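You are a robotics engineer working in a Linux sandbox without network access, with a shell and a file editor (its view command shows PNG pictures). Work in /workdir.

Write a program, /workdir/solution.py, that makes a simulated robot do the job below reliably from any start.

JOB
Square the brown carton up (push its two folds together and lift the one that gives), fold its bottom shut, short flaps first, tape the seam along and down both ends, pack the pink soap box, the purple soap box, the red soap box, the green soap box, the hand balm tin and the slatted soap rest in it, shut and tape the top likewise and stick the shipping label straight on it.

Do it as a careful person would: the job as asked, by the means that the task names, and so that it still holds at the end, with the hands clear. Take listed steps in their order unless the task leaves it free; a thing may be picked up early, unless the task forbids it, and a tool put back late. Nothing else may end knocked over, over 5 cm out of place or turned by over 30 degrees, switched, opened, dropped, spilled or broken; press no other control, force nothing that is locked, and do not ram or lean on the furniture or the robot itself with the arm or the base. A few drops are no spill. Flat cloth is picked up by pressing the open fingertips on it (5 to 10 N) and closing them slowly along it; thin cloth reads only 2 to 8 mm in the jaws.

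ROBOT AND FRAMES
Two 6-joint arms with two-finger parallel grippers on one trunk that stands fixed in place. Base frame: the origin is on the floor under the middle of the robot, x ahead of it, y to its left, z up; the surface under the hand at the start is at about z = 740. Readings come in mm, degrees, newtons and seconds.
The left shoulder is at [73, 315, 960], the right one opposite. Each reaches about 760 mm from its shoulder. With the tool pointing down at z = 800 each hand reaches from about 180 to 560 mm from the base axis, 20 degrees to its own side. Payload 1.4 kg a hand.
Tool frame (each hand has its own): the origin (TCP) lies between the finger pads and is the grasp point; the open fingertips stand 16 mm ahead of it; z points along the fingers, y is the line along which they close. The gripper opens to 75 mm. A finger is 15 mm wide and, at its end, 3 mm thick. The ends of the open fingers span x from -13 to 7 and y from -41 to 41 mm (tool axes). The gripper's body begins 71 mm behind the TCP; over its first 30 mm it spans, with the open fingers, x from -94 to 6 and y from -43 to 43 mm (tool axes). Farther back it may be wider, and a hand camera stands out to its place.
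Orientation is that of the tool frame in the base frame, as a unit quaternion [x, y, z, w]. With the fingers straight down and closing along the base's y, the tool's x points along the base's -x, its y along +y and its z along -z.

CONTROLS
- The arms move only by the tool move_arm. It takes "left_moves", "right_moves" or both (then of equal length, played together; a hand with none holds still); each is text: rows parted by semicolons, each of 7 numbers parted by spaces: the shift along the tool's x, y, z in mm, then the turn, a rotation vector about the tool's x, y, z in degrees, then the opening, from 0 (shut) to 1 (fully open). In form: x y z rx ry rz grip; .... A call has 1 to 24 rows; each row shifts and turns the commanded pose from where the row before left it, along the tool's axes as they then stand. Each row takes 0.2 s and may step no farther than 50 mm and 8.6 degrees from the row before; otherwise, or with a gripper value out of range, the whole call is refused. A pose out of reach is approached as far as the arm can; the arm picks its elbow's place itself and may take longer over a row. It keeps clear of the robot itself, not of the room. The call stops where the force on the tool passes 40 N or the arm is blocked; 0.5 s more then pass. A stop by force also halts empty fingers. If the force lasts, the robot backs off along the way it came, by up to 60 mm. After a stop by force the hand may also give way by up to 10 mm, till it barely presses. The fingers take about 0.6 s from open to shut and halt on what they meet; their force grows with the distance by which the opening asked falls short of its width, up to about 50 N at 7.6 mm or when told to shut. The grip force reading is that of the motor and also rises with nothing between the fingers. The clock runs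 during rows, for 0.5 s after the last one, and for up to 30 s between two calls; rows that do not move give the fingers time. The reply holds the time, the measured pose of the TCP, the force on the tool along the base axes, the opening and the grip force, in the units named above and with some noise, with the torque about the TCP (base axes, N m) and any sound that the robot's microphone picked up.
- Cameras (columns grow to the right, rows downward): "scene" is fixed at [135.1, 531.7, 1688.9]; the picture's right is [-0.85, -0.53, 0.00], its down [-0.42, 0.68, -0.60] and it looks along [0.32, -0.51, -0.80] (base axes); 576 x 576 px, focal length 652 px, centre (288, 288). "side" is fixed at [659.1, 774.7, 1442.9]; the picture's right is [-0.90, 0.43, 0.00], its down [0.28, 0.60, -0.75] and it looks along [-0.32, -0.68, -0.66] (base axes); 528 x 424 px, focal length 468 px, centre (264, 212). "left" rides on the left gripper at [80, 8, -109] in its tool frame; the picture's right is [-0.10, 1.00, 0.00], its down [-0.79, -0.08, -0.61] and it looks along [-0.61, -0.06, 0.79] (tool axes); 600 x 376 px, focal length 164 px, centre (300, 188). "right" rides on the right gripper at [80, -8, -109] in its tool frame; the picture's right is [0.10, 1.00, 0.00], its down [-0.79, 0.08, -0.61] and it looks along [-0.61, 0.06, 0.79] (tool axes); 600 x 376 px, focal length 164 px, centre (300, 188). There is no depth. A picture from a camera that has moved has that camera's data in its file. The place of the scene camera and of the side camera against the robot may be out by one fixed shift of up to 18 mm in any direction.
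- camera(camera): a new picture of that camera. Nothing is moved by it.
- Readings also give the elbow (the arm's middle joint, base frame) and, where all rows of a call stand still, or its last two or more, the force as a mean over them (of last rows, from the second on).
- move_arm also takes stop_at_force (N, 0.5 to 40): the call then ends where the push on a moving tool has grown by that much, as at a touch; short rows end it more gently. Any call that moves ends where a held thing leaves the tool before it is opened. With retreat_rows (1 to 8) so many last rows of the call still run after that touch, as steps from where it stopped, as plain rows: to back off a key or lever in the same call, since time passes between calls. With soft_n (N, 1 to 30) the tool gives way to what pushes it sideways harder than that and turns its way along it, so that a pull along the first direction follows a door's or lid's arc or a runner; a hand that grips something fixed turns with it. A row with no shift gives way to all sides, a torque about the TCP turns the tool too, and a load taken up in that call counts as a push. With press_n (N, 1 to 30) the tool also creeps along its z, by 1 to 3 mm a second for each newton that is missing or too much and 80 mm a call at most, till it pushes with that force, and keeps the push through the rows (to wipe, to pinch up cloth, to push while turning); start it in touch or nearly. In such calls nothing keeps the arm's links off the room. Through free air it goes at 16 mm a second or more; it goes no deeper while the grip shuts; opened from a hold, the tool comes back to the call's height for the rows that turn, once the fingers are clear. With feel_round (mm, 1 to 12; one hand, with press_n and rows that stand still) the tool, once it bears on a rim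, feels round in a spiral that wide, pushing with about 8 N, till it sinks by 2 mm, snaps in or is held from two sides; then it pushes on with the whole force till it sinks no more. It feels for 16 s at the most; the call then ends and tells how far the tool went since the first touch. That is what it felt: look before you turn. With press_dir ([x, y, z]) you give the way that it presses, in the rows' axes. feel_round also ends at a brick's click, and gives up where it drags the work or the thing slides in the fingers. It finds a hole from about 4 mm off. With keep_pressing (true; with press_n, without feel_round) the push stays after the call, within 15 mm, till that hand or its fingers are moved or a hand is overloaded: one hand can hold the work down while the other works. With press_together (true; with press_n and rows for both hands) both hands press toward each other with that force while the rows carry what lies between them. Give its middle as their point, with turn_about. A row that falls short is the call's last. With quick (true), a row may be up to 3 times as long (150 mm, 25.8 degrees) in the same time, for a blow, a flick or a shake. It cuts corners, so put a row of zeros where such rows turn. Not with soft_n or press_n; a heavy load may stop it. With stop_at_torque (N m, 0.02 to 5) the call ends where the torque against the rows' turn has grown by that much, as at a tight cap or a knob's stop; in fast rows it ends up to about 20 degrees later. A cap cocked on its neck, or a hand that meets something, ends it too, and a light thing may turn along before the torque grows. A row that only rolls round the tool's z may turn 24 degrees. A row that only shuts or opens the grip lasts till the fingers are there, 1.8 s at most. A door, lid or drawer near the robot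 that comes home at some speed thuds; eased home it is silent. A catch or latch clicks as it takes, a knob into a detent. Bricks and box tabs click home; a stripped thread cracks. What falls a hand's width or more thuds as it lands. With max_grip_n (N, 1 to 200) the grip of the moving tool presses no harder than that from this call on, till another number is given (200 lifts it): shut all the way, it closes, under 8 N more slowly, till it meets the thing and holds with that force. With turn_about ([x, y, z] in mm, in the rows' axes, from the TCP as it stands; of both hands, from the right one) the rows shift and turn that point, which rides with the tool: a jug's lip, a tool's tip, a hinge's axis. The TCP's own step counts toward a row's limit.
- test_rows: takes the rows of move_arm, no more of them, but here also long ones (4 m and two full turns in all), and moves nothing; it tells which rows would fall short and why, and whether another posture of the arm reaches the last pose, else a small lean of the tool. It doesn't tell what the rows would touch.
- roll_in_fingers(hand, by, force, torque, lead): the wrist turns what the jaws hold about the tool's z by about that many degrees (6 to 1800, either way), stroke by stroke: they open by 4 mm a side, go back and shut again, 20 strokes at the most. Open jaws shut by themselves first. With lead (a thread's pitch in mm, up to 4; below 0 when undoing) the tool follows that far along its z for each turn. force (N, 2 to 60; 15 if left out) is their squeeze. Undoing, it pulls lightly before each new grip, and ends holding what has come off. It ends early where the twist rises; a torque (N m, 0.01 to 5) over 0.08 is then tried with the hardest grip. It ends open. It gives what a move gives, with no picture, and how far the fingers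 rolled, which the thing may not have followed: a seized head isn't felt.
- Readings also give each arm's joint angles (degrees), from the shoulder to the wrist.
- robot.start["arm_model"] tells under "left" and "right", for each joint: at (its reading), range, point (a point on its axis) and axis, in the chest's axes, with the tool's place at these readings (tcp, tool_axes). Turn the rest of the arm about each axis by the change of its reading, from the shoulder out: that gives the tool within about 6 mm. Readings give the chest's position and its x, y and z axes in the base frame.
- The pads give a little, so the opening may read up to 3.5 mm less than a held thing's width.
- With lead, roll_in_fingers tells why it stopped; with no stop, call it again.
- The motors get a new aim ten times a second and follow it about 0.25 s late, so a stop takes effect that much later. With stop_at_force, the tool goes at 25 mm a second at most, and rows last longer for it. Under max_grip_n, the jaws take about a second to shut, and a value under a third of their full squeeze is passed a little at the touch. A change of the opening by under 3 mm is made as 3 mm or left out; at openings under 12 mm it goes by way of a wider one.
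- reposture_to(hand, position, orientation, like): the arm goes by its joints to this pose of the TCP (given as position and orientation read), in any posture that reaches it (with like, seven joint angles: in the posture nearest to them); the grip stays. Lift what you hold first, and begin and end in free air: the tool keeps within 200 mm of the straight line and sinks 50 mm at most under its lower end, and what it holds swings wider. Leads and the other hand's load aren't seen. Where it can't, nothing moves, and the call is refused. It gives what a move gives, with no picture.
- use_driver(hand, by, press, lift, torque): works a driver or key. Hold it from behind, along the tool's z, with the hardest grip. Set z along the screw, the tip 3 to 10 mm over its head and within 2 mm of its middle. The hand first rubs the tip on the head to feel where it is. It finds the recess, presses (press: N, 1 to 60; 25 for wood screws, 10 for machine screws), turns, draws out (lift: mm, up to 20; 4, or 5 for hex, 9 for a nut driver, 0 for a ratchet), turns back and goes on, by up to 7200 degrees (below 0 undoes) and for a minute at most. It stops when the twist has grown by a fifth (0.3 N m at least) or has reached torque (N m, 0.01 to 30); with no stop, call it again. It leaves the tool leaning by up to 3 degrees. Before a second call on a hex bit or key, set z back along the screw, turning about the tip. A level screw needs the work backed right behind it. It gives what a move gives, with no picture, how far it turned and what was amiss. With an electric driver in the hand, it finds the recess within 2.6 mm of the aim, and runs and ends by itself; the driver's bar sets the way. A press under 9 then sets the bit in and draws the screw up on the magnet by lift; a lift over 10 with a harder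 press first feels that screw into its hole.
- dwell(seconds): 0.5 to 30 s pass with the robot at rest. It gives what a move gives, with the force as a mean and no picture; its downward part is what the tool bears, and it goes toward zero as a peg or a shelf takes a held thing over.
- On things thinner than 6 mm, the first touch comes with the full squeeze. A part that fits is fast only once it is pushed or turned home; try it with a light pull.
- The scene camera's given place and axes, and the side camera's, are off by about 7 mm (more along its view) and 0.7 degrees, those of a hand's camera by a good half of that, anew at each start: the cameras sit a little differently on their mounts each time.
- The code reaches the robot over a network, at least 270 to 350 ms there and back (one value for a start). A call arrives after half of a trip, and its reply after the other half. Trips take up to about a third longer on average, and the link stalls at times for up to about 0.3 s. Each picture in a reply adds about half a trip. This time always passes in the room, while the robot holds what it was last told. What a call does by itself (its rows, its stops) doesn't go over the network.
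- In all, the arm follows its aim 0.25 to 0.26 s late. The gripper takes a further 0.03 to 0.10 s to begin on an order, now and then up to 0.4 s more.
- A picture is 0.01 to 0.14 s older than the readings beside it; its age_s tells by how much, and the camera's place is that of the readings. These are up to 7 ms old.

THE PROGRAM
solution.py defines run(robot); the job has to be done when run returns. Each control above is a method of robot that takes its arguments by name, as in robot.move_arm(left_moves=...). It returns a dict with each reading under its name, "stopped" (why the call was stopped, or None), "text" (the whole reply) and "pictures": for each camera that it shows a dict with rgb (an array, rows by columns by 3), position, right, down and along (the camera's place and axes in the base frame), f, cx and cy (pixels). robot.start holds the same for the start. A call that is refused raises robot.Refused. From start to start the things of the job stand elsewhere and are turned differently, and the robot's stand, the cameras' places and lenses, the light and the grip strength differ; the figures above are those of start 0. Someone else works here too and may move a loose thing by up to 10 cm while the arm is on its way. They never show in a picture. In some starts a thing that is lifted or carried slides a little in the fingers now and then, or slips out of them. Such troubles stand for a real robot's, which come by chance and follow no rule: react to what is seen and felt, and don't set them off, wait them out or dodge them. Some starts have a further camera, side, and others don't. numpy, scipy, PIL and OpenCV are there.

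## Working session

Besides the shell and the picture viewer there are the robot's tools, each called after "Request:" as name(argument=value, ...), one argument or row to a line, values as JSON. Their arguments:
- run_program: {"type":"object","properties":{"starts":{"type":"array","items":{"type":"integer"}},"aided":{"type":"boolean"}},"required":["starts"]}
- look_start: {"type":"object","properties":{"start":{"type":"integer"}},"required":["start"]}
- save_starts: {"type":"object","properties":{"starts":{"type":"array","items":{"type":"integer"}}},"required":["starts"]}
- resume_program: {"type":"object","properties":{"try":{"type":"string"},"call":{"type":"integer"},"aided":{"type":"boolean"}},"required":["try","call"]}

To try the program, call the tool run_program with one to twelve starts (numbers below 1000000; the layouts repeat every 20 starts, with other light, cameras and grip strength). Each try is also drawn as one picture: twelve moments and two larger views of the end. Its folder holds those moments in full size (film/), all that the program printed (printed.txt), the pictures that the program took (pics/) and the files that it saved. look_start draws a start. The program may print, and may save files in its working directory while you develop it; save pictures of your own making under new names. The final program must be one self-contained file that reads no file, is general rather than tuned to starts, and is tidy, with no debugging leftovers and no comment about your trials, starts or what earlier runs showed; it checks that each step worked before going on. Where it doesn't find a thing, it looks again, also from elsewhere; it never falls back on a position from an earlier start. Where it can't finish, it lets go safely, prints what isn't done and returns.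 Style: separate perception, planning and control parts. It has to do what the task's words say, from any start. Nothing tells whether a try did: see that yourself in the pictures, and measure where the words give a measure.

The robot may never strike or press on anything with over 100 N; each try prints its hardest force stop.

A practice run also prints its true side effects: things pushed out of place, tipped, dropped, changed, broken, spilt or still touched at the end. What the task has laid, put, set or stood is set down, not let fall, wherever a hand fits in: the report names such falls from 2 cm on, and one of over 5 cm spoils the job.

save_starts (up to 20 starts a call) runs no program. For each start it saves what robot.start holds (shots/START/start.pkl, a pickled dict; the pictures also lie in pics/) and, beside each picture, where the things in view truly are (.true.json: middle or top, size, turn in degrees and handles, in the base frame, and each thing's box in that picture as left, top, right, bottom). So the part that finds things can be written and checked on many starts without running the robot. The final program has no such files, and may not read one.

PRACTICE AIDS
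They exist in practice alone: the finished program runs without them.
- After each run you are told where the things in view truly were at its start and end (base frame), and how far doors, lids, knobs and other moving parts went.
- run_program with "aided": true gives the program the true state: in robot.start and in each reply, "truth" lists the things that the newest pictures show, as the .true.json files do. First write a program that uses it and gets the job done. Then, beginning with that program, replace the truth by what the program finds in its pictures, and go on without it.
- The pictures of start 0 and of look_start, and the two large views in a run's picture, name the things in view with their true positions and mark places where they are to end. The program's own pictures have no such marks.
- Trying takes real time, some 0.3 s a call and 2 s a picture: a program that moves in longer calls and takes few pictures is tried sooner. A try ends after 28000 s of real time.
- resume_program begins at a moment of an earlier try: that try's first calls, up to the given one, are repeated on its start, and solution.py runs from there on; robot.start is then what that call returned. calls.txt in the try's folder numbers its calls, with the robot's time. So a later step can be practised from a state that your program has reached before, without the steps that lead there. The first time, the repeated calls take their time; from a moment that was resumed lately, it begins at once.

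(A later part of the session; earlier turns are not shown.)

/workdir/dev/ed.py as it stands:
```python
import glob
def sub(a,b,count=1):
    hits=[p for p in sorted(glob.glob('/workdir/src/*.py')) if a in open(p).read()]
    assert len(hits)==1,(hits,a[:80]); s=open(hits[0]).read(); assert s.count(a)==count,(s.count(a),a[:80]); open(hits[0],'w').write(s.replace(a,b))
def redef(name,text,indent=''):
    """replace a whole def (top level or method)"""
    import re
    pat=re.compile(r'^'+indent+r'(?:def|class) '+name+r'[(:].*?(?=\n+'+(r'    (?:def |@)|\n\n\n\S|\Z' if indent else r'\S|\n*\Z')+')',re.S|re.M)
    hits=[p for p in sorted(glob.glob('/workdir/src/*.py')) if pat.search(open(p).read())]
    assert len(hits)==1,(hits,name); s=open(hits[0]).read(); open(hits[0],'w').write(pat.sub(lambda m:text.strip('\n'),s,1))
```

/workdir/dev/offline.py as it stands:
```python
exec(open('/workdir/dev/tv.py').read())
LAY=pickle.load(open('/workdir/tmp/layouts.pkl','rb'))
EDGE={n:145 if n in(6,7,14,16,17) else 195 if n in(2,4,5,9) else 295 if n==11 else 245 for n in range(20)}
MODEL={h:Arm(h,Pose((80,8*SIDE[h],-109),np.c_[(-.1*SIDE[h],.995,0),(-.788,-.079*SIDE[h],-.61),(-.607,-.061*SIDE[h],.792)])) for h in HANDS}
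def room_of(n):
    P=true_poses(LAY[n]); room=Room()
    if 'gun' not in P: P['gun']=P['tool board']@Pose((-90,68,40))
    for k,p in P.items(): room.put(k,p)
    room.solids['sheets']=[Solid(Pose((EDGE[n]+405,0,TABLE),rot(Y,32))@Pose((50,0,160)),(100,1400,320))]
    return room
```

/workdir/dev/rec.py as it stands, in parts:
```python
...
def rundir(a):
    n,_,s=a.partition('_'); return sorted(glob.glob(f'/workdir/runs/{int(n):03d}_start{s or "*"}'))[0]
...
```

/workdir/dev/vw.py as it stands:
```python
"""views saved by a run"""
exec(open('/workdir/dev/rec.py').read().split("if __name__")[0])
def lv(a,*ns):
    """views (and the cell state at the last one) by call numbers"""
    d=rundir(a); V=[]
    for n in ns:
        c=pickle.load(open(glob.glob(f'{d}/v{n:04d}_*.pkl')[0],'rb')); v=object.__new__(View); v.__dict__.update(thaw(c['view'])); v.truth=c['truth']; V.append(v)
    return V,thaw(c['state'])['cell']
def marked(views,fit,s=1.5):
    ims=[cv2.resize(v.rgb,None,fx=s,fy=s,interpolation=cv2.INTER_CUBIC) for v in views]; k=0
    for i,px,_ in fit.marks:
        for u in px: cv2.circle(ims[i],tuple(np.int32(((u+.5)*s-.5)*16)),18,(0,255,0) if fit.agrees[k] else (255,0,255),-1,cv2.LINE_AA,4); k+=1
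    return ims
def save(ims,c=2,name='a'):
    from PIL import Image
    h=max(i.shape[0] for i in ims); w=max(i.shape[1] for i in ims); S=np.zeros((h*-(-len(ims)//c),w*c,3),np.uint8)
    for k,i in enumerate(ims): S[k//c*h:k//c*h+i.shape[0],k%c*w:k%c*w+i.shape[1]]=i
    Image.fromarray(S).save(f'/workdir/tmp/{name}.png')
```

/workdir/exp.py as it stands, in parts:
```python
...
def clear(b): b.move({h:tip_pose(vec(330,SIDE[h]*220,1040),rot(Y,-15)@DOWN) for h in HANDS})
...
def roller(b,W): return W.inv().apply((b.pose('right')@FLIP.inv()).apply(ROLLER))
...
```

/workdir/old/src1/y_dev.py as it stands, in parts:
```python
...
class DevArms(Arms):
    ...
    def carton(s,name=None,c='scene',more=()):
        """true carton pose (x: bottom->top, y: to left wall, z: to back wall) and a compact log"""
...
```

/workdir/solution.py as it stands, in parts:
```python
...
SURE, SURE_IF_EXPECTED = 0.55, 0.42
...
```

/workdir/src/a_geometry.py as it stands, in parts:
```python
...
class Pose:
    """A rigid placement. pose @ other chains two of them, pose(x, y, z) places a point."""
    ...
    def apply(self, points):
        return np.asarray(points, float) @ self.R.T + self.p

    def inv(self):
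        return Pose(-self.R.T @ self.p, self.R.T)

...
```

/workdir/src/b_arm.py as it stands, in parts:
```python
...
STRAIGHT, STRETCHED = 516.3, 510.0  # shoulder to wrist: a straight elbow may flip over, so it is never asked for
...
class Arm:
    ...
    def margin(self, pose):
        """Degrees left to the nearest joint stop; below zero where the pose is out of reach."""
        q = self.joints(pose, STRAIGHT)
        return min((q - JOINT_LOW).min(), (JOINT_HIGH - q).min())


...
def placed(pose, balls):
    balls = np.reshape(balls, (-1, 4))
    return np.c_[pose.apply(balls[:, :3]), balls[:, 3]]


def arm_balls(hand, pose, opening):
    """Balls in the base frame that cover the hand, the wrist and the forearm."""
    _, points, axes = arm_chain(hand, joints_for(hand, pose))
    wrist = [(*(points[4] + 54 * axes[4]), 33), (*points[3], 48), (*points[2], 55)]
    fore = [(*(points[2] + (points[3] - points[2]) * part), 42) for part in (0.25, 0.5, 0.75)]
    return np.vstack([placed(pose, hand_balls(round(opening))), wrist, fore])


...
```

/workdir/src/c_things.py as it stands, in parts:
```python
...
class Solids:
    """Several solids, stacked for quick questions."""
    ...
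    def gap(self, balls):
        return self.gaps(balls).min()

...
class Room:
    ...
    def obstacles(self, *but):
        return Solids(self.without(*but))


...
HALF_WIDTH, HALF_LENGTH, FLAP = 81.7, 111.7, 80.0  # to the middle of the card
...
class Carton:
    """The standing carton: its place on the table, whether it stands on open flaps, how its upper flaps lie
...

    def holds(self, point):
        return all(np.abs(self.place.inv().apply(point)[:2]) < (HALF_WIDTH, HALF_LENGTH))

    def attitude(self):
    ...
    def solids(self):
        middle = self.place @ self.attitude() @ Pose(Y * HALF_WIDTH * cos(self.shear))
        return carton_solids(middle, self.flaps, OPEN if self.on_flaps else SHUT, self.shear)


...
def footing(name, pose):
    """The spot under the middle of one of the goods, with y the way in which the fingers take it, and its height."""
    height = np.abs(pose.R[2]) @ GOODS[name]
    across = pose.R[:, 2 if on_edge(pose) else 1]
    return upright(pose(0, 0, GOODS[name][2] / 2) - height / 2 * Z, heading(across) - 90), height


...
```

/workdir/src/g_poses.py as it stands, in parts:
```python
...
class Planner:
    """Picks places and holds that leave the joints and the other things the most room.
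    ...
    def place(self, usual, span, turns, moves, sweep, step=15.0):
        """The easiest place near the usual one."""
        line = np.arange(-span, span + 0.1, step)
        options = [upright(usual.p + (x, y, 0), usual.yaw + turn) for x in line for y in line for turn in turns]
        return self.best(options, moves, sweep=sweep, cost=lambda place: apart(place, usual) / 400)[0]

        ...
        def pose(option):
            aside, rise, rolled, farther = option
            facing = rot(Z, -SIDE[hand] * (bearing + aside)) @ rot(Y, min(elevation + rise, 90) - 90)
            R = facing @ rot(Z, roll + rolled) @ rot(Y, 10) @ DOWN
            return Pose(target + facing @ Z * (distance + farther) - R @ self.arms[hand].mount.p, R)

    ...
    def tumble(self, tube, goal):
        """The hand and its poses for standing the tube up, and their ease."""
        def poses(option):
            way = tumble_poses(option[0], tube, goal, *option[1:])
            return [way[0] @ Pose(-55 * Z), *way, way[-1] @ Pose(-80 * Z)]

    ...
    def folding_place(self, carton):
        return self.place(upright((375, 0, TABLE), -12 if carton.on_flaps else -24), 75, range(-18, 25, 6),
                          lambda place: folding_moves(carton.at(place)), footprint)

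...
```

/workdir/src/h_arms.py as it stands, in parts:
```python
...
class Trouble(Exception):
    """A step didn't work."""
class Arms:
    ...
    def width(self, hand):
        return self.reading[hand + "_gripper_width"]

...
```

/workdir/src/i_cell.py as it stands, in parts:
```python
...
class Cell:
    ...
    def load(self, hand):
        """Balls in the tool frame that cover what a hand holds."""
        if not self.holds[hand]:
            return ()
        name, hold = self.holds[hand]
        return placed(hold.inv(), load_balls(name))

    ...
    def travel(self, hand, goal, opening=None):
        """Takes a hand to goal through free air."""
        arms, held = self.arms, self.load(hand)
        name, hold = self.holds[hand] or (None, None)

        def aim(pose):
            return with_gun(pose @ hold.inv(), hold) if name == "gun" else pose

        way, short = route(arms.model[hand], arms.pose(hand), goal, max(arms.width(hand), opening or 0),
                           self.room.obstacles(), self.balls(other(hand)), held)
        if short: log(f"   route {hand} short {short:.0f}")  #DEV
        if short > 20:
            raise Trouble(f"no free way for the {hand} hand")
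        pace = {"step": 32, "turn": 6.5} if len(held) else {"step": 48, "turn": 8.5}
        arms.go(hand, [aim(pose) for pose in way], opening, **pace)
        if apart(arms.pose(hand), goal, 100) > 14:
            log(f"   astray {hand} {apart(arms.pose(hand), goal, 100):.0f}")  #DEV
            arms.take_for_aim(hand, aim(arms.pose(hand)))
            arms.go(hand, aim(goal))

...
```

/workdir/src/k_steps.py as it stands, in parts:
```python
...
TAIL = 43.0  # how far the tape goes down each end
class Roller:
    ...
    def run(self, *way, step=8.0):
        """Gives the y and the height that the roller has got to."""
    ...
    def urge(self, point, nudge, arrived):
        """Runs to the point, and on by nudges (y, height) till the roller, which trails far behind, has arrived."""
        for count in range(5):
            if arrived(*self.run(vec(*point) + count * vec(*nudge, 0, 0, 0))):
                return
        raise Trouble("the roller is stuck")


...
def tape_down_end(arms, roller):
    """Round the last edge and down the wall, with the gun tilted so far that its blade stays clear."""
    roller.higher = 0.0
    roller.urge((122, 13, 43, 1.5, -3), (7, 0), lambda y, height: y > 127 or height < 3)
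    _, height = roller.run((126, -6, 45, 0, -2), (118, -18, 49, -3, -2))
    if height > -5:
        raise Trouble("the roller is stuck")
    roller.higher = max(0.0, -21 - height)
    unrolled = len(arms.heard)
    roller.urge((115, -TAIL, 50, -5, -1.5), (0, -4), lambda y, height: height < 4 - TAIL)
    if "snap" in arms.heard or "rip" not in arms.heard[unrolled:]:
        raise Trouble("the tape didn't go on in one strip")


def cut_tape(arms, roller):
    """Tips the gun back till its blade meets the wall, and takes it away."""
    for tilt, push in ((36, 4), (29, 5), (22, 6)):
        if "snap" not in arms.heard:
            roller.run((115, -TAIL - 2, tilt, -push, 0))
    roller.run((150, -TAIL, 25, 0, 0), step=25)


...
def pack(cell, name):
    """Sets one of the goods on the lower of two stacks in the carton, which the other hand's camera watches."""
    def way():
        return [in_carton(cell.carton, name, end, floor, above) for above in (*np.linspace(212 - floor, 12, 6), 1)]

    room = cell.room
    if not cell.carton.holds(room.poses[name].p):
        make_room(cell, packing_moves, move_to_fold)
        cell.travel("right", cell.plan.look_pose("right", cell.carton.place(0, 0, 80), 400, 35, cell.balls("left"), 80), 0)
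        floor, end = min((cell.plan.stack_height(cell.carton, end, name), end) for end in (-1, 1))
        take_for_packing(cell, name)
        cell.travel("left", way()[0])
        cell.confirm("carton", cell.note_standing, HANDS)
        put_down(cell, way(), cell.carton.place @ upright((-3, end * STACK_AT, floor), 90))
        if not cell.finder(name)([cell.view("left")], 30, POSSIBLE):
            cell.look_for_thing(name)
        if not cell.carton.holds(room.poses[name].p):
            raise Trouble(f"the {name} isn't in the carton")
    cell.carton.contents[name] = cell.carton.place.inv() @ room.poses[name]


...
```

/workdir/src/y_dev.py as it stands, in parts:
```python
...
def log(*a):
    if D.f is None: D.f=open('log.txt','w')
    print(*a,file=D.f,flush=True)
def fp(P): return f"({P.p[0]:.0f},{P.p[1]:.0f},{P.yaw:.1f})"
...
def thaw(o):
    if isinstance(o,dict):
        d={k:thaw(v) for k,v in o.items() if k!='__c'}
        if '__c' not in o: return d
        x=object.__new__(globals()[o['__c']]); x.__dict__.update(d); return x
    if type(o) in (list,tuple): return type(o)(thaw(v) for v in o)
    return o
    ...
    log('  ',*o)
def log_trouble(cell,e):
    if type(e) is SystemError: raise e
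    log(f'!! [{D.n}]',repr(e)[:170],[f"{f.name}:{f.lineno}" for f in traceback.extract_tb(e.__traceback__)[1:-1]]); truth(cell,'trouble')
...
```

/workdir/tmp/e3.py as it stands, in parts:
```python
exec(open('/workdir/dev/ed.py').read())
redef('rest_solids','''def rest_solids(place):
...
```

```bash
cd /workdir; python3 - <<'E'
exec(open('/workdir/dev/ed.py').read())
sub('''    if height > -5:
        raise Trouble("the roller is stuck")
    roller.higher = max(0.0, -21 - height)
    unrolled = len(arms.heard)
    roller.urge((115, -TAIL, 50, -5, -1.5), (0, -4), lambda y, height: height < 4 - TAIL)
    if "snap" in arms.heard or "rip" not in arms.heard[unrolled:]:
        raise Trouble("the tape didn't go on in one strip")
''','''    if height > -5 or "snap" in arms.heard:
        raise Trouble("the tape didn't get round the last edge")
    roller.higher = max(0.0, -19 - height)
    arms.heard.clear()
    roller.urge((115, -TAIL, 50, -5, -1.5), (0, -4), lambda y, height: height < 4 - TAIL)
    if height > 10 - TAIL and ("snap" in arms.heard or "rip" not in arms.heard):
        raise Trouble("the tape didn't go down the end in one strip")
''')
sub('''        if "snap" not in arms.heard:
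            roller.run((115, -TAIL - 2''','''        if arms.heard[-1:] != ["snap"]:
            roller.run((115, -TAIL - 2''')
E
./lg 90 102 "== 2" | cut -c1-170 | head -48;  ./lg 90 117 "== 2" | cut -c1-190 | head -45
```

```text
#### 090_start102
== 2 stand_up [86] t=178.3 real 198
 tumble left to (345,0,6.0) 0.96
 lying (372,-14,-4.1) shear 93 sure 0.53
 [91] TRUE (372,-13,-3.8) z86 up[2.8 -1.6 56.9] BBF=6 FBF=3 shear 94.8
 lying (441,-44,-9.8) shear 96 sure 0.35
 [91] TRUE (372,-13,-3.8) z86 up[2.8 -1.6 56.9] BBF=6 FBF=3 shear 94.8
!! [91] Trouble('the carton has been moved') ['stand_up:1921', 'tumble:1934']
 [92] TRUE trouble (372,-13,-3.8) z86 up[2.8 -1.6 56.9] BBF=6 FBF=3 shear 94.8
 lying (376,-20,-3.8) shear 93 sure 0.86
 [100] TRUE (377,-15,-3.6) z84 up[-0.1 -0.8 57 ] shear 92.6
 tumble left to (345,0,6.0) 0.94
 lying (373,-23,-3.9) shear 96 sure 0.64
 [104] TRUE (374,-12,-3.8) z85 up[1.6 -1.8 56.9] BBF=6 shear 95.3
!! [106] Trouble("the flap isn't in the fingers") ['stand_up:1921', 'tumble:1936']
 [107] TRUE trouble (416,-39,-7.4) z82 up[0 3.9 56.9] shear 78.9
 lying (413,-24,-9.2) shear 79 sure 0.85
 [114] TRUE (410,-42,-9.6) z82 up[-0.2 3.5 56.9] shear 79.0
 push at (389,-20,-9.2) 20
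 lying (412,-25,-9.4) shear 79 sure 0.90
 [118] TRUE (410,-40,-10.0) z78 up[-0.6 6.1 56.7] shear 79.0
 level left [1.4 119.2 -2.6]
 raise 60 87 [0.6 107.6 -1.3] [0.4 -119.7 159.9]
 raise 65 87 [0.8 107.9 7.7] [0.7 -120.1 159.9]
 raise 82 92 [-0.4 56.2 11.9] [4.5 -156.9 159.9]
 raise 99 105 [0.1 104.3 12.5] [2.7 -73.8 153.2]
 [126] TRUE up (410,-59,-9.0) z89 up[0.8 -2.1 57 ] LTF=4 shear 114.1
 [129] TRUE held (408,-68,-11.5) z65 up[-1.9 -9.5 56.2] shear 123.5
 [133] TRUE over (416,-33,-11.8) z47 up[0.1 -15.5 54.9] shear 135.0
 lying (401,-92,-11.8) shear 93 sure 0.83
 [138] TRUE (404,-88,-11.8) z83 up[0.1 -1 57 ] shear 92.9
 tumble left to (345,0,6.0) 1.00
 lying (401,-90,-11.8) shear 94 sure 0.90
 [142] TRUE (404,-89,-11.9) z83 up[-0.1 -1.1 57 ] shear 92.9
 [145] TRUE pinched (405,-89,-11.1) z84 up[-0.2 -1.1 57 ] BBF=-14 shear 92.8
 [147] TRUE hanging (350,11,6.8) z155 up[-57 1 0.5] BBF=-2 shear 90.8
 standing (352,11,6.2) flaps [1 -2 -1 -1] sh 88.5 sure 0.84
 [154] TRUE (351,10,5.7) z131 up[-57 -0 0] flaps 1 -1 -0 -0 shear 88.4
== 3 overbend_short_flaps [155] t=331.8 real 353
 standing (351,10,5.8) flaps [1 -1 -2 -5] sh 87.8 sure 0.83
 [159] TRUE (351,10,5.7) z131 up[-57 -0 0] flaps 1 -1 -0 -0 shear 88.4
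 flaps 160.0 [-11.5 3.8 -5.2] [-5.4 -1.5 -3.1]
 [170] TRUE (350,12,6.5) z131 up[-57 0 -0] flaps ? ? 157 151 shear 90.4
 standing (350,13,6.6) flaps [2 -3 92 89] sh 90.3 sure 0.92
 [176] TRUE (349,12,6.5) z131 up[-57 -0 -0] flaps 1 -1 94 90 shear 90.4
== 4 fold_over_short_flaps [177] t=366.2 real 391
 standing (350,13,6.4) flaps [-0 -1 92 89] sh 89.8 sure 0.89
 [180] TRUE (349,12,6.5) z131 up[-57 0 -0] flaps 1 -1 94 90 shear None
#### 090_start117
== 2 stand_up [83] t=172.2 real 184
 tumble right to (375,0,-6.0) 0.46
 route right short 6
 lying (353,2,-8.1) shear 94 sure 0.37
 [88] TRUE (349,-2,-7.9) z87 up[3.7 2.3 56.8] BBF=12 FBF=4 shear None
 lying (353,2,-8.1) shear 95 sure 0.37
 [88] TRUE (349,-2,-7.9) z87 up[3.7 2.3 56.8] BBF=12 FBF=4 shear None
!! [88] Trouble('the carton has been moved') ['stand_up:1921', 'tumble:1934']
 [89] TRUE trouble (349,-2,-7.9) z87 up[3.7 2.3 56.8] BBF=12 FBF=4 shear None
 lying (354,4,-8.5) shear 81 sure 0.90
 [97] TRUE (352,-12,-8.5) z82 up[-0 3.1 56.9] shear 80.4
 tumble right to (375,0,-6.0) 0.46
 route right short 3
 lying (351,-6,-8.4) shear 75 sure 0.37
 [101] TRUE (346,-18,-8.7) z86 up[3.7 6.9 56.5] BBF=9 FBF=4 shear None
 lying (363,21,-24.8) shear 82 sure 0.27
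 [101] TRUE (346,-18,-8.7) z86 up[3.7 6.9 56.5] BBF=9 FBF=4 shear None
!! [101] Trouble('the carton has been moved') ['stand_up:1921', 'tumble:1934']
 [102] TRUE trouble (346,-18,-8.7) z86 up[3.7 6.9 56.5] BBF=9 FBF=4 shear None
 route right short 3
 lying (354,2,-8.3) shear 72 sure 0.88
 [110] TRUE front [355.0, 2.0, 742.0] -8.0 shear 71.9
 push at (354,2,-8.3) 20
 lying (356,1,-8.3) shear 73 sure 0.95
 [114] TRUE front [355.0, 2.0, 742.0] -8.0 shear 71.9
 level left [-0.8 117.3 -1.3]
 raise 60 87 [0.8 92.6 6.5] [5.9 -136.7 150.6]
 raise 65 86 [0.4 93.3 16.5] [6 -138 149.2]
 raise 82 92 [1.7 49 18.3] [6.3 -166.5 152.8]
 raise 99 101 [1.6 106.2 15 ] [2.4 -82 149.4]
 [122] TRUE up (350,-40,-8.1) z81 up[-0.4 -4.2 56.8] shear 107.7
 [125] TRUE held (349,-36,-9.5) z68 up[-0.2 -9.8 56.2] shear 118.0
 [129] TRUE over (360,18,-9.0) z48 up[0.2 -15.5 54.9] shear 134.5
 lying (347,-38,-10.2) shear 92 sure 0.90
 [134] TRUE (348,-36,-9.7) z84 up[-0.2 -0.6 57 ] shear 91.9
 lying (378,-43,-11.4) shear 91 sure 0.89
 [141] TRUE (379,-43,-11.0) z84 up[-0.1 -0.3 57 ] shear 90.9
 tumble right to (375,0,-6.0) 0.98
 route right short 0
 lying (378,-43,-11.6) shear 90 sure 0.89
 [145] TRUE (379,-44,-11.0) z84 up[-0 -0.4 57 ] shear 90.9
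 [148] TRUE pinched (380,-43,-11.4) z84 up[-0.1 -0.5 57 ] BBF=-14 shear 91.0
 [150] TRUE hanging (379,0,-6.6) z153 up[-57 -0.4 0.8] BBF=-2 shear 89.5
 standing (379,3,-6.6) flaps [-0 -3 -0 -0] sh 89.8 sure 0.91
```

```bash
cd /workdir; cat > tmp/q1.py <<'E'
exec(open('/workdir/dev/vw.py').read())
for r in '90_100 90_102 90_106 90_107 90_109 90_112 90_114 90_116 90_117 90_119'.split():
    ck=thaw(pickle.load(open(glob.glob(rundir(r)+f'/ck_01*')[0],'rb')))
    c=ck['cell']; room=c['room']; P=Planner(ck['model'],room); tube=room.poses['carton']
    C=Carton(Pose(),True); goal=P.folding_place(C)
    hand,way,ease=P.tumble(tube,goal); S=Solids(room.solids['carton']); O=room.obstacles('table','carton')
    t=tube.inv()@way[1]
    print(r,fp(tube),hand,round(ease,2),'z',np.round(t.R[:,2]*100),'x',np.round(t.R[:,0]*100),[ (b,round(S.gap(arm_balls(hand,way[1]@Pose(-b*Z),0))),round(O.gap(arm_balls(hand,way[1]@Pose(-b*Z),60))),round(P.arms[hand].margin(way[1]@Pose(-b*Z)))) for b in (55,70,85)])
E
python3 tmp/q1.py
```

```text
90_100 (380,-22,-8.8) right 1.0 z [ 73.  64. -24.] x [ 61. -77. -20.] [(55, 4, 16, 14), (70, 14, 15, 12), (85, 25, 11, 10)]
90_102 (375,-19,-3.5) left 0.96 z [ 70. -64. -31.] x [ 59.  77. -26.] [(55, 8, 27, 11), (70, 16, 28, 10), (85, 27, 31, 8)]
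90_106 (389,-22,2.6) left 0.76 z [ 73. -64. -24.] x [ 61.  77. -20.] [(55, 5, 20, 11), (70, 14, 20, 9), (85, 25, 20, 7)]
90_107 (404,-17,4.8) left 1.0 z [ 73. -64. -24.] x [ 61.  77. -20.] [(55, 4, 24, 13), (70, 14, 23, 11), (85, 25, 23, 9)]
90_109 (364,-19,-0.6) left 0.75 z [ 73. -64. -24.] x [ 61.  77. -20.] [(55, 4, 14, 11), (70, 14, 16, 9), (85, 25, 19, 8)]
90_112 (403,-18,1.9) left 1.0 z [ 73. -64. -24.] x [ 61.  77. -20.] [(55, 5, 24, 14), (70, 14, 25, 12), (85, 25, 24, 10)]
90_114 (392,-62,-3.9) left 0.42 z [ 75. -64. -16.] x [ 63.  77. -13.] [(55, 2, 10, 6), (70, 12, 13, 6), (85, 24, 11, 6)]
90_116 (358,-31,-10.2) right 0.65 z [ 73.  64. -24.] x [ 61. -77. -20.] [(55, 5, 12, 11), (70, 14, 14, 10), (85, 25, 18, 10)]
90_117 (354,6,-8.2) right 0.46 z [ 75.  64. -16.] x [ 63. -77. -13.] [(55, 2, 3, 9), (70, 12, 5, 8), (85, 24, 8, 7)]
90_119 (401,-46,6.1) left 0.92 z [ 75. -64. -16.] x [ 63.  77. -13.] [(55, 2, 10, 16), (70, 12, 11, 17), (85, 24, 10, 17)]
```

View /workdir/runs/090_start100/s0078_trouble.jpg

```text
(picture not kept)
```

```bash
cd /workdir; python3 - <<'E'
exec(open('/workdir/dev/ed.py').read())
sub("return [way[0] @ Pose(-55 * Z), *way, way[-1] @ Pose(-80 * Z)]","return [way[0] @ Pose(-80 * Z), *way, way[-1] @ Pose(-80 * Z)]")
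sub('''        if short: log(f"   route {hand} short {short:.0f}")  #DEV
''','''        if short: log(f"   route {hand} short {short:.0f}")  #DEV
        log_tight(self, hand, goal, opening, held)  #DEV
''')
s=open('/workdir/src/y_dev.py').read()
s=s.replace("def log_trouble(",'''def log_tight(cell,hand,goal,opening,held):
    for tag,P in (('from',cell.arms.pose(hand)),('to',goal)):
        B=np.vstack([arm_balls(hand,P,max(cell.arms.width(hand),opening or 0)),placed(P,held)])
        g,n=min((Solids(s).gap(B),n) for n,s in cell.room.solids.items() if s)
        if g<10: log(f"   tight {tag} {hand} {n} {g:.0f} {traceback.extract_stack()[-3].name}")
def log_trouble(''')
open('/workdir/src/y_dev.py','w').write(s)
E
./mk; cat dr; sed -n 1,200p dev/dryrun.py | cut -c1-220
```

```text
#!/bin/bash
cd /workdir; (python3 dev/dryrun.py 0 1 2 3 4 5 6 7 8 9 > tmp/d1.txt 2>&1 & python3 dev/dryrun.py 10 11 12 13 14 15 16 17 18 19 > tmp/d2.txt 2>&1; wait); cat tmp/d1.txt tmp/d2.txt | cut -c1-260
"""kinematic dry run on a layout: perfect arms, vision replaced by expectation. python3 dev/dryrun.py 3 16"""
exec(open('/workdir/dev/offline.py').read())
from dry import Fake
import glob
for _f in sorted(glob.glob('/workdir/src/[j-x]_*.py')): exec(open(_f).read().replace('raise Trouble(','Trouble(').replace('span < 340','True'))
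import tools
def dry(n,verbose=False):
    global log,truth,keep_view,log_things,log_gun,log_label,true_error,find_thing,find_held_gun,tape_contrast
    log=print if verbose else (lambda *a:None); truth=keep_view=log_things=log_gun=log_label=true_error=lambda *a:None
    f=Fake(tools.load(n)); f.start['pictures']=tools.load(n)['pictures']; cell=Cell(f); r=room_of(n)
    r.solids['sheets']=[Solid(Pose((EDGE[n]+(403 if n==16 else 440),0,TABLE),rot(Y,32))@Pose((50,0,160)),(100,1400,320))]
    r.solids['wall']=wall_solids(r.poses['tool board']); cell.room.poses.update(r.poses); cell.room.solids.update(r.solids); C=r.poses['carton']; cell.set_lying(upright(C.p,wrap(C.yaw,180)),2)
    find_held_gun=lambda v,g,*a:(g,1); tape_contrast=lambda *a:np.ones(3); cell.view=lambda h:None; cell.note_lying=cell.note_standing=lambda *a:1; cell.look_for=lambda *a,**k:0; cell.finder=lambda *a,**k:(lambda *a:1); 
    if 'dry_patch' in globals(): dry_patch(cell)
    cell.arms.go('left',parked('left')); cell.arms.go('right',parked('right')); out=[]
    for step in STEPS[1:]:
        f.trace=[]; t0=time.time(); n0=f.r['time_s']
        log('==',step.__name__); keep={k:r.poses[k] for k in GOODS}; step(cell); [cell.room.put(k,v) for k,v in keep.items() if step is find_goods]; O={k:Solids(v) for k,v in cell.room.solids.items() if k not in('carton'
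        for t in f.trace[::2]:
            P={h:cell.arms.model[h].true(Pose(t[h+'_position'],Rotation.from_quat(t[h+'_orientation']).as_matrix())) for h in HANDS}
            B={h:arm_balls(h,P[h],t[h+'_gripper_width']) for h in HANDS}; gg=min(gg,ball_gap(*B.values()))
            if verbose:
                for h in HANDS:
                    if cell.arms.model[h].margin(P[h])<3: print('  LOW',t['time_s'],h,P[h].p,cell.arms.model[h].joints(P[h]))
            for h in HANDS: m=min(m,cell.arms.model[h].margin(P[h])); g=min(g,*[(o.gap(B[h]),k) for k,o in O.items()])
        if verbose or m<4 or g[0]<(5 if g[1] in('goods board','tool board') else 8) and step is not stick_label or gg<15: out.append(f"{step.__name__[:11]} m{m:.0f} g{g[0]:.0f}{g[1][:2]} a{gg:.0f}")
    print(n,*out,f"{f.r['time_s']:.0f}s",sep=' | ')
if __name__=='__main__':
    if os.path.exists('/workdir/dev/drypatch.py'): exec(open('/workdir/dev/drypatch.py').read())
    for n in sys.argv[1:]:
        if n!='-v': dry(int(n),'-v' in sys.argv)
```

```bash
cd /workdir; python3 - <<'E'
s=open('/workdir/dev/dryrun.py').read()
s=s.replace("def dry(n,verbose=False):","""TIGHT={}
def log_tight(cell,hand,goal,opening,held):
    for tag,P in (('from',cell.arms.pose(hand)),('to',goal)):
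        B=np.vstack([arm_balls(hand,P,max(cell.arms.width(hand),opening or 0)),placed(P,held)])
        g,n=min((Solids(s).gap(B),n) for n,s in cell.room.solids.items() if s)
        if g<12: TIGHT.setdefault((tag,hand,n,sys._getframe(2).f_code.co_name,sys._getframe(3).f_code.co_name),[]).append(round(g))
def dry(n,verbose=False):""")
s+="\n    for k,v in TIGHT.items(): print(*k,len(v),min(v),max(v))\n"
open('/workdir/dev/dryrun.py','w').write(s)
E
./dr | sed 's/fold_long_f m-0 g99 a[0-9]* | fetch_gun m-0 g9to a[0-9]* | //; s/tape_seam m[-0-9]* g[012]to a[0-9]* | //g'
```

```text
0 | 501s
1 | 504s
2 | 525s
3 | 513s
4 | stick_label m4 g-3fe a61 | 509s
5 | stick_label m2 g-3la a57 | 505s
6 | 524s
7 | square_up m10 g0ro a94 | 534s
8 | stick_label m3 g-3la a57 | 509s
9 | 517s
from left carton sight_gun run_tape 20 11 11
to right robot peel_label stick_label 2 6 10
from right wall bring_gun sight_gun 6 10 12
to right wall peel_label stick_label 1 6 6
from right wall lay_label stick_label 2 -2 10
10 | 502s
11 | 508s
12 | 515s
13 | 502s
14 | 537s
15 | pack the sl m13 g5go a90 | 507s
16 | tape_seam m10 g-4ro a16 | turn_to_lab m13 g49ro a4 | stick_label m10 g-3la a11 | 538s
17 | square_up m10 g-1ro a93 | stand_up m5 g1ro a99 | 535s
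18 | 503s
19 | 513s
from left carton sight_gun run_tape 20 11 11
from right wall bring_gun sight_gun 2 12 12
to right robot peel_label stick_label 3 2 12
to right robot tumble stand_up 2 7 8
```

```bash
cd /workdir; python3 - <<'E'
exec(open('/workdir/dev/ed.py').read())
sub('''    def holds(self, point):
        return all(np.abs(self.place.inv().apply(point)[:2]) < (HALF_WIDTH, HALF_LENGTH))
''','''    def holds(self, name, pose):
        """Whether one of the goods lies within the walls, and low enough for the flaps to shut."""
        spot, height = footing(name, pose)
        return all(np.abs(self.place.inv().apply(spot(0, 0, height))) < (HALF_WIDTH, HALF_LENGTH, self.short_hinge + 2))
''')
sub('''    if not cell.carton.holds(room.poses[name].p):
        make_room''','''    if not cell.carton.holds(name, room.poses[name]):
        make_room''')
sub('''        if not cell.carton.holds(room.poses[name].p):
            raise''','''        if not cell.carton.holds(name, room.poses[name]):
            raise''')
E
./mk; python3 dev/dryrun.py 6 | cut -c1-200
```

```text
6 | tape_seam m10 g1to a23 | tape_seam m10 g1to a18 | 524s
from right wall bring_gun sight_gun 2 12 12
from left carton sight_gun run_tape 2 11 11
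to right wall peel_label stick_label 1 6 6
from right wall lay_label stick_label 1 -2 -2
```

Request:
run_program(
  starts=[106,109,114,116,117,121,123,125,128,130,133,138],
  aided=true,
)

```text
start 106: the program ran to its end; ended at 1451 s after 739 calls; force stops 0; side effects: none; picture: runs/091_start106/film.png
truly, at the start (base frame, mm): brown carton middle [316.0, 65.0, 742.0], turned -87.0 degrees; pink soap box middle [261.0, 390.0, 766.0], turned -102.0 degrees; brown carton inside top [271.0, 63.0, 823.0], turned -87.0 degrees; purple soap box middle [238.0, 303.0, 766.0], turned -104.0 degrees; red soap box middle [370.0, 361.0, 766.0], turned -106.0 degrees; green soap box middle [347.0, 274.0, 766.0], turned -108.0 degrees; hand balm tin middle [467.0, 338.0, 763.0], turned -105.0 degrees; slatted soap rest middle [459.0, 245.0, 760.0], turned -15.0 degrees; shipping label middle [429.0, -464.0, 826.0], turned -72.0 degrees; order board middle [359.0, 318.0, 745.0], turned -105.0 degrees; brown carton front bottom flap middle [225.0, 60.0, 742.0], turned to 0.0 degrees (shut 90.0, open 0.0); brown carton left bottom flap middle [227.0, 90.0, 748.0], turned to 0.0 degrees (shut 90.0, open 0.0); brown carton left wall middle [314.0, 95.0, 748.0], turned to 2.0 degrees (shut 90.0, open 0.0); brown carton back bottom flap middle [234.0, -99.0, 751.0], turned to 0.0 degrees (shut 90.0, open 0.0); brown carton back wall middle [325.0, -94.0, 751.0], turned to 178.0 degrees (shut 90.0, open 0.0); brown carton front top flap middle [407.0, 70.0, 742.0], turned to 0.0 degrees (shut 90.0, open 0.0)
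truly, at the end (base frame, mm): brown carton middle [464.0, -67.0, 792.0], turned -154.0 degrees; pink soap box middle [471.0, 25.0, 763.0], turned -66.0 degrees; purple soap box middle [391.0, -22.0, 763.0], turned 114.0 degrees; red soap box middle [478.0, 26.0, 794.0], turned -66.0 degrees; green soap box middle [390.0, -20.0, 794.0], turned 113.0 degrees; hand balm tin middle [479.0, 26.0, 821.0], turned -79.0 degrees; slatted soap rest middle [385.0, -26.0, 819.0], turned -160.0 degrees; shipping label middle [413.0, 28.0, 846.0], turned -65.0 degrees; red tape gun middle [348.0, -349.0, 780.0], turned 19.0 degrees; order board middle [359.0, 318.0, 745.0], turned -105.0 degrees; packing tool board middle [377.0, -416.0, 745.0], turned -72.0 degrees; label feeder middle [454.0, -457.0, 788.0], turned -72.0 degrees; brown carton back wall middle [392.0, 80.0, 792.0], turned to 90.1 degrees (shut 90.0, open 0.0); brown carton back top flap middle [410.0, 44.0, 843.0], turned to 90.2 degrees (shut 90.0, open 0.0); brown carton right top flap middle [364.0, -25.0, 839.0], turned to 89.9 degrees (shut 90.0, open 0.0); brown carton right wall middle [327.0, -42.0, 792.0], turned to 89.9 degrees (shut 90.0, open 0.0)
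truly, parts that move: brown carton front bottom flap turns from 90 (shut) to 0 (open) degrees: 0 at the start, -0.1 to 90.4 on the way, 90 at the end; brown carton left bottom flap turns from 90 (shut) to 0 (open) degrees: 0 at the start, 0 to 157.5 on the way, 89.7 at the end; brown carton left wall turns from 90 (shut) to 0 (open) degrees: 2 at the start, 2 to 135 on the way, 89.9 at the end; brown carton back bottom flap turns from 90 (shut) to 0 (open) degrees: 0 at the start, -14.1 to 90.4 on the way, 90 at the end; brown carton back wall turns from 90 (shut) to 0 (open) degrees: 178 at the start, 45 to 178 on the way, 90.1 at the end; brown carton front top flap turns from 90 (shut) to 0 (open) degrees: 0 at the start, -6.3 to 90.3 on the way, 90.2 at the end; brown carton left top flap turns from 90 (shut) to 0 (open) degrees: 0 at the start, -0.1 to 90 on the way, 89.9 at the end; brown carton back top flap turns from 90 (shut) to 0 (open) degrees: 0 at the start, -0.5 to 90.3 on the way, 90.2 at the end
pack the hand balm tin: a move ended early (stopped in row 10 (left hand): the held thing left the tool; the commanded pose is now the measured one)
The hand balm tin slipped out of the fingers.
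pack the hand balm tin: the hand balm tin isn't where it was
pack the slatted soap rest: a move ended early (stopped in row 4 (left hand): the held thing left the tool; the commanded pose is now the measured one)
The slatted soap rest slipped out of the fingers.
stick label: the feeder can't be found
stick label: the feeder can't be found
stick label: the feeder can't be found

start 109: the program ran to its end; ended at 1293 s after 694 calls; force stops 0; side effects: none; picture: runs/091_start109/film.png
truly, at the start (base frame, mm): brown carton middle [363.0, 51.0, 742.0], turned -89.0 degrees; pink soap box middle [291.0, 333.0, 766.0], turned -83.0 degrees; brown carton inside top [318.0, 50.0, 823.0], turned -89.0 degrees; purple soap box middle [298.0, 243.0, 766.0], turned -85.0 degrees; red soap box middle [404.0, 341.0, 766.0], turned -87.0 degrees; green soap box middle [410.0, 251.0, 766.0], turned -89.0 degrees; hand balm tin middle [503.0, 350.0, 763.0], turned -86.0 degrees; slatted soap rest middle [526.0, 260.0, 760.0], turned 4.0 degrees; shipping label middle [478.0, -448.0, 826.0], turned -85.0 degrees; order board middle [407.0, 296.0, 745.0], turned -86.0 degrees; brown carton back bottom flap middle [274.0, -110.0, 751.0], turned to 0.0 degrees (shut 90.0, open 0.0); brown carton front bottom flap middle [271.0, 49.0, 742.0], turned to 0.0 degrees (shut 90.0, open 0.0); brown carton back wall middle [365.0, -109.0, 751.0], turned to 178.0 degrees (shut 90.0, open 0.0); brown carton left bottom flap middle [275.0, 80.0, 748.0], turned to 0.0 degrees (shut 90.0, open 0.0); brown carton right wall middle [366.0, -139.0, 745.0], turned to 2.0 degrees (shut 90.0, open 0.0); brown carton left wall middle [362.0, 81.0, 748.0], turned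 to 2.0 degrees (shut 90.0, open 0.0)
truly, at the end (base frame, mm): brown carton middle [450.0, -68.0, 792.0], turned -147.0 degrees; pink soap box middle [442.0, 30.0, 763.0], turned -59.0 degrees; purple soap box middle [373.0, -20.0, 763.0], turned 121.0 degrees; red soap box middle [367.0, -29.0, 794.0], turned 121.0 degrees; green soap box middle [447.0, 26.0, 794.0], turned -60.0 degrees; slatted soap rest middle [444.0, 25.0, 819.0], turned 30.0 degrees; shipping label middle [385.0, 21.0, 845.0], turned -58.0 degrees; red tape gun middle [429.0, -315.0, 780.0], turned 5.0 degrees; order board middle [407.0, 296.0, 745.0], turned -86.0 degrees; packing tool board middle [437.0, -390.0, 745.0], turned -85.0 degrees; label feeder middle [504.0, -446.0, 788.0], turned -85.0 degrees; brown carton right top flap middle [346.0, -38.0, 839.0], turned to 89.9 degrees (shut 90.0, open 0.0); brown carton back wall middle [362.0, 69.0, 792.0], turned to 90.1 degrees (shut 90.0, open 0.0); brown carton right wall middle [312.0, -60.0, 792.0], turned to 89.9 degrees (shut 90.0, open 0.0); brown carton back top flap middle [384.0, 35.0, 843.0], turned to 90.2 degrees (shut 90.0, open 0.0); brown carton front top flap middle [428.0, -34.0, 843.0], turned to 90.2 degrees (shut 90.0, open 0.0)
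truly, parts that move: brown carton back bottom flap turns from 90 (shut) to 0 (open) degrees: 0 at the start, -13.7 to 90.4 on the way, 90 at the end; brown carton front bottom flap turns from 90 (shut) to 0 (open) degrees: 0 at the start, -2 to 90.3 on the way, 90 at the end; brown carton back wall turns from 90 (shut) to 0 (open) degrees: 178 at the start, 45 to 178 on the way, 90.1 at the end; brown carton left bottom flap turns from 90 (shut) to 0 (open) degrees: 0 at the start, 0 to 154.1 on the way, 89.7 at the end; brown carton right wall turns from 90 (shut) to 0 (open) degrees: 2 at the start, 2 to 135 on the way, 89.9 at the end; brown carton left wall turns from 90 (shut) to 0 (open) degrees: 2 at the start, 2 to 135 on the way, 89.9 at the end; brown carton back top flap turns from 90 (shut) to 0 (open) degrees: 0 at the start, -0.7 to 90.3 on the way, 90.2 at the end; brown carton right top flap turns from 90 (shut) to 0 (open) degrees: -0 at the start, -0 to 91.9 on the way, 89.9 at the end
pack the pink soap box: the pink soap box isn't where it was
pack the red soap box: a move ended early (stopped in row 3 (left hand): the held thing left the tool; the commanded pose is now the measured one)
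The red soap box slipped out of the fingers.
pack the hand balm tin: a move ended early (stopped in row 4 (left hand): the held thing left the tool; the commanded pose is now the measured one)
The hand balm tin slipped out of the fingers.

start 114: the program ran to its end; ended at 1228 s after 641 calls; force stops 0; side effects: none; picture: runs/091_start114/film.png
truly, at the start (base frame, mm): brown carton middle [303.0, 6.0, 742.0], turned -93.0 degrees; pink soap box middle [346.0, 417.0, 766.0], turned -175.0 degrees; brown carton inside top [258.0, 8.0, 823.0], turned -93.0 degrees; purple soap box middle [256.0, 414.0, 766.0], turned -177.0 degrees; red soap box middle [349.0, 304.0, 766.0], turned -179.0 degrees; green soap box middle [259.0, 301.0, 766.0], turned 179.0 degrees; hand balm tin middle [354.0, 204.0, 763.0], turned -178.0 degrees; slatted soap rest middle [262.0, 186.0, 760.0], turned -88.0 degrees; shipping label middle [373.0, -521.0, 826.0], turned -101.0 degrees; brown carton left wall middle [304.0, 36.0, 748.0], turned to 2.0 degrees (shut 90.0, open 0.0); brown carton left bottom flap middle [217.0, 40.0, 748.0], turned to 0.0 degrees (shut 90.0, open 0.0); brown carton front bottom flap middle [212.0, 11.0, 742.0], turned to 0.0 degrees (shut 90.0, open 0.0); brown carton back wall middle [294.0, -154.0, 751.0], turned to 178.0 degrees (shut 90.0, open 0.0); brown carton back bottom flap middle [203.0, -149.0, 751.0], turned to 0.0 degrees (shut 90.0, open 0.0); brown carton left top flap middle [392.0, 31.0, 748.0], turned to 0.0 degrees (shut 90.0, open 0.0); brown carton front top flap middle [394.0, 1.0, 742.0], turned to 0.0 degrees (shut 90.0, open 0.0)
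truly, at the end (base frame, mm): brown carton middle [452.0, -88.0, 792.0], turned -152.0 degrees; pink soap box middle [458.0, 8.0, 763.0], turned 117.0 degrees; purple soap box middle [376.0, -41.0, 763.0], turned -64.0 degrees; red soap box middle [460.0, 9.0, 794.0], turned 116.0 degrees; green soap box middle [376.0, -39.0, 794.0], turned -63.0 degrees; hand balm tin middle [462.0, 10.0, 821.0], turned -139.0 degrees; slatted soap rest middle [377.0, -40.0, 819.0], turned -153.0 degrees; shipping label middle [400.0, 7.0, 845.0], turned -63.0 degrees; red tape gun middle [362.0, -379.0, 780.0], turned -10.0 degrees; order board middle [304.0, 303.0, 745.0], turned -178.0 degrees; packing tool board middle [349.0, -454.0, 745.0], turned -101.0 degrees; label feeder middle [398.0, -526.0, 788.0], turned -101.0 degrees; brown carton right top flap middle [351.0, -49.0, 839.0], turned to 89.9 degrees (shut 90.0, open 0.0); brown carton right wall middle [315.0, -68.0, 792.0], turned to 89.9 degrees (shut 90.0, open 0.0); brown carton front top flap middle [433.0, -52.0, 843.0], turned to 90.2 degrees (shut 90.0, open 0.0); brown carton back wall middle [375.0, 57.0, 792.0], turned to 90.1 degrees (shut 90.0, open 0.0)
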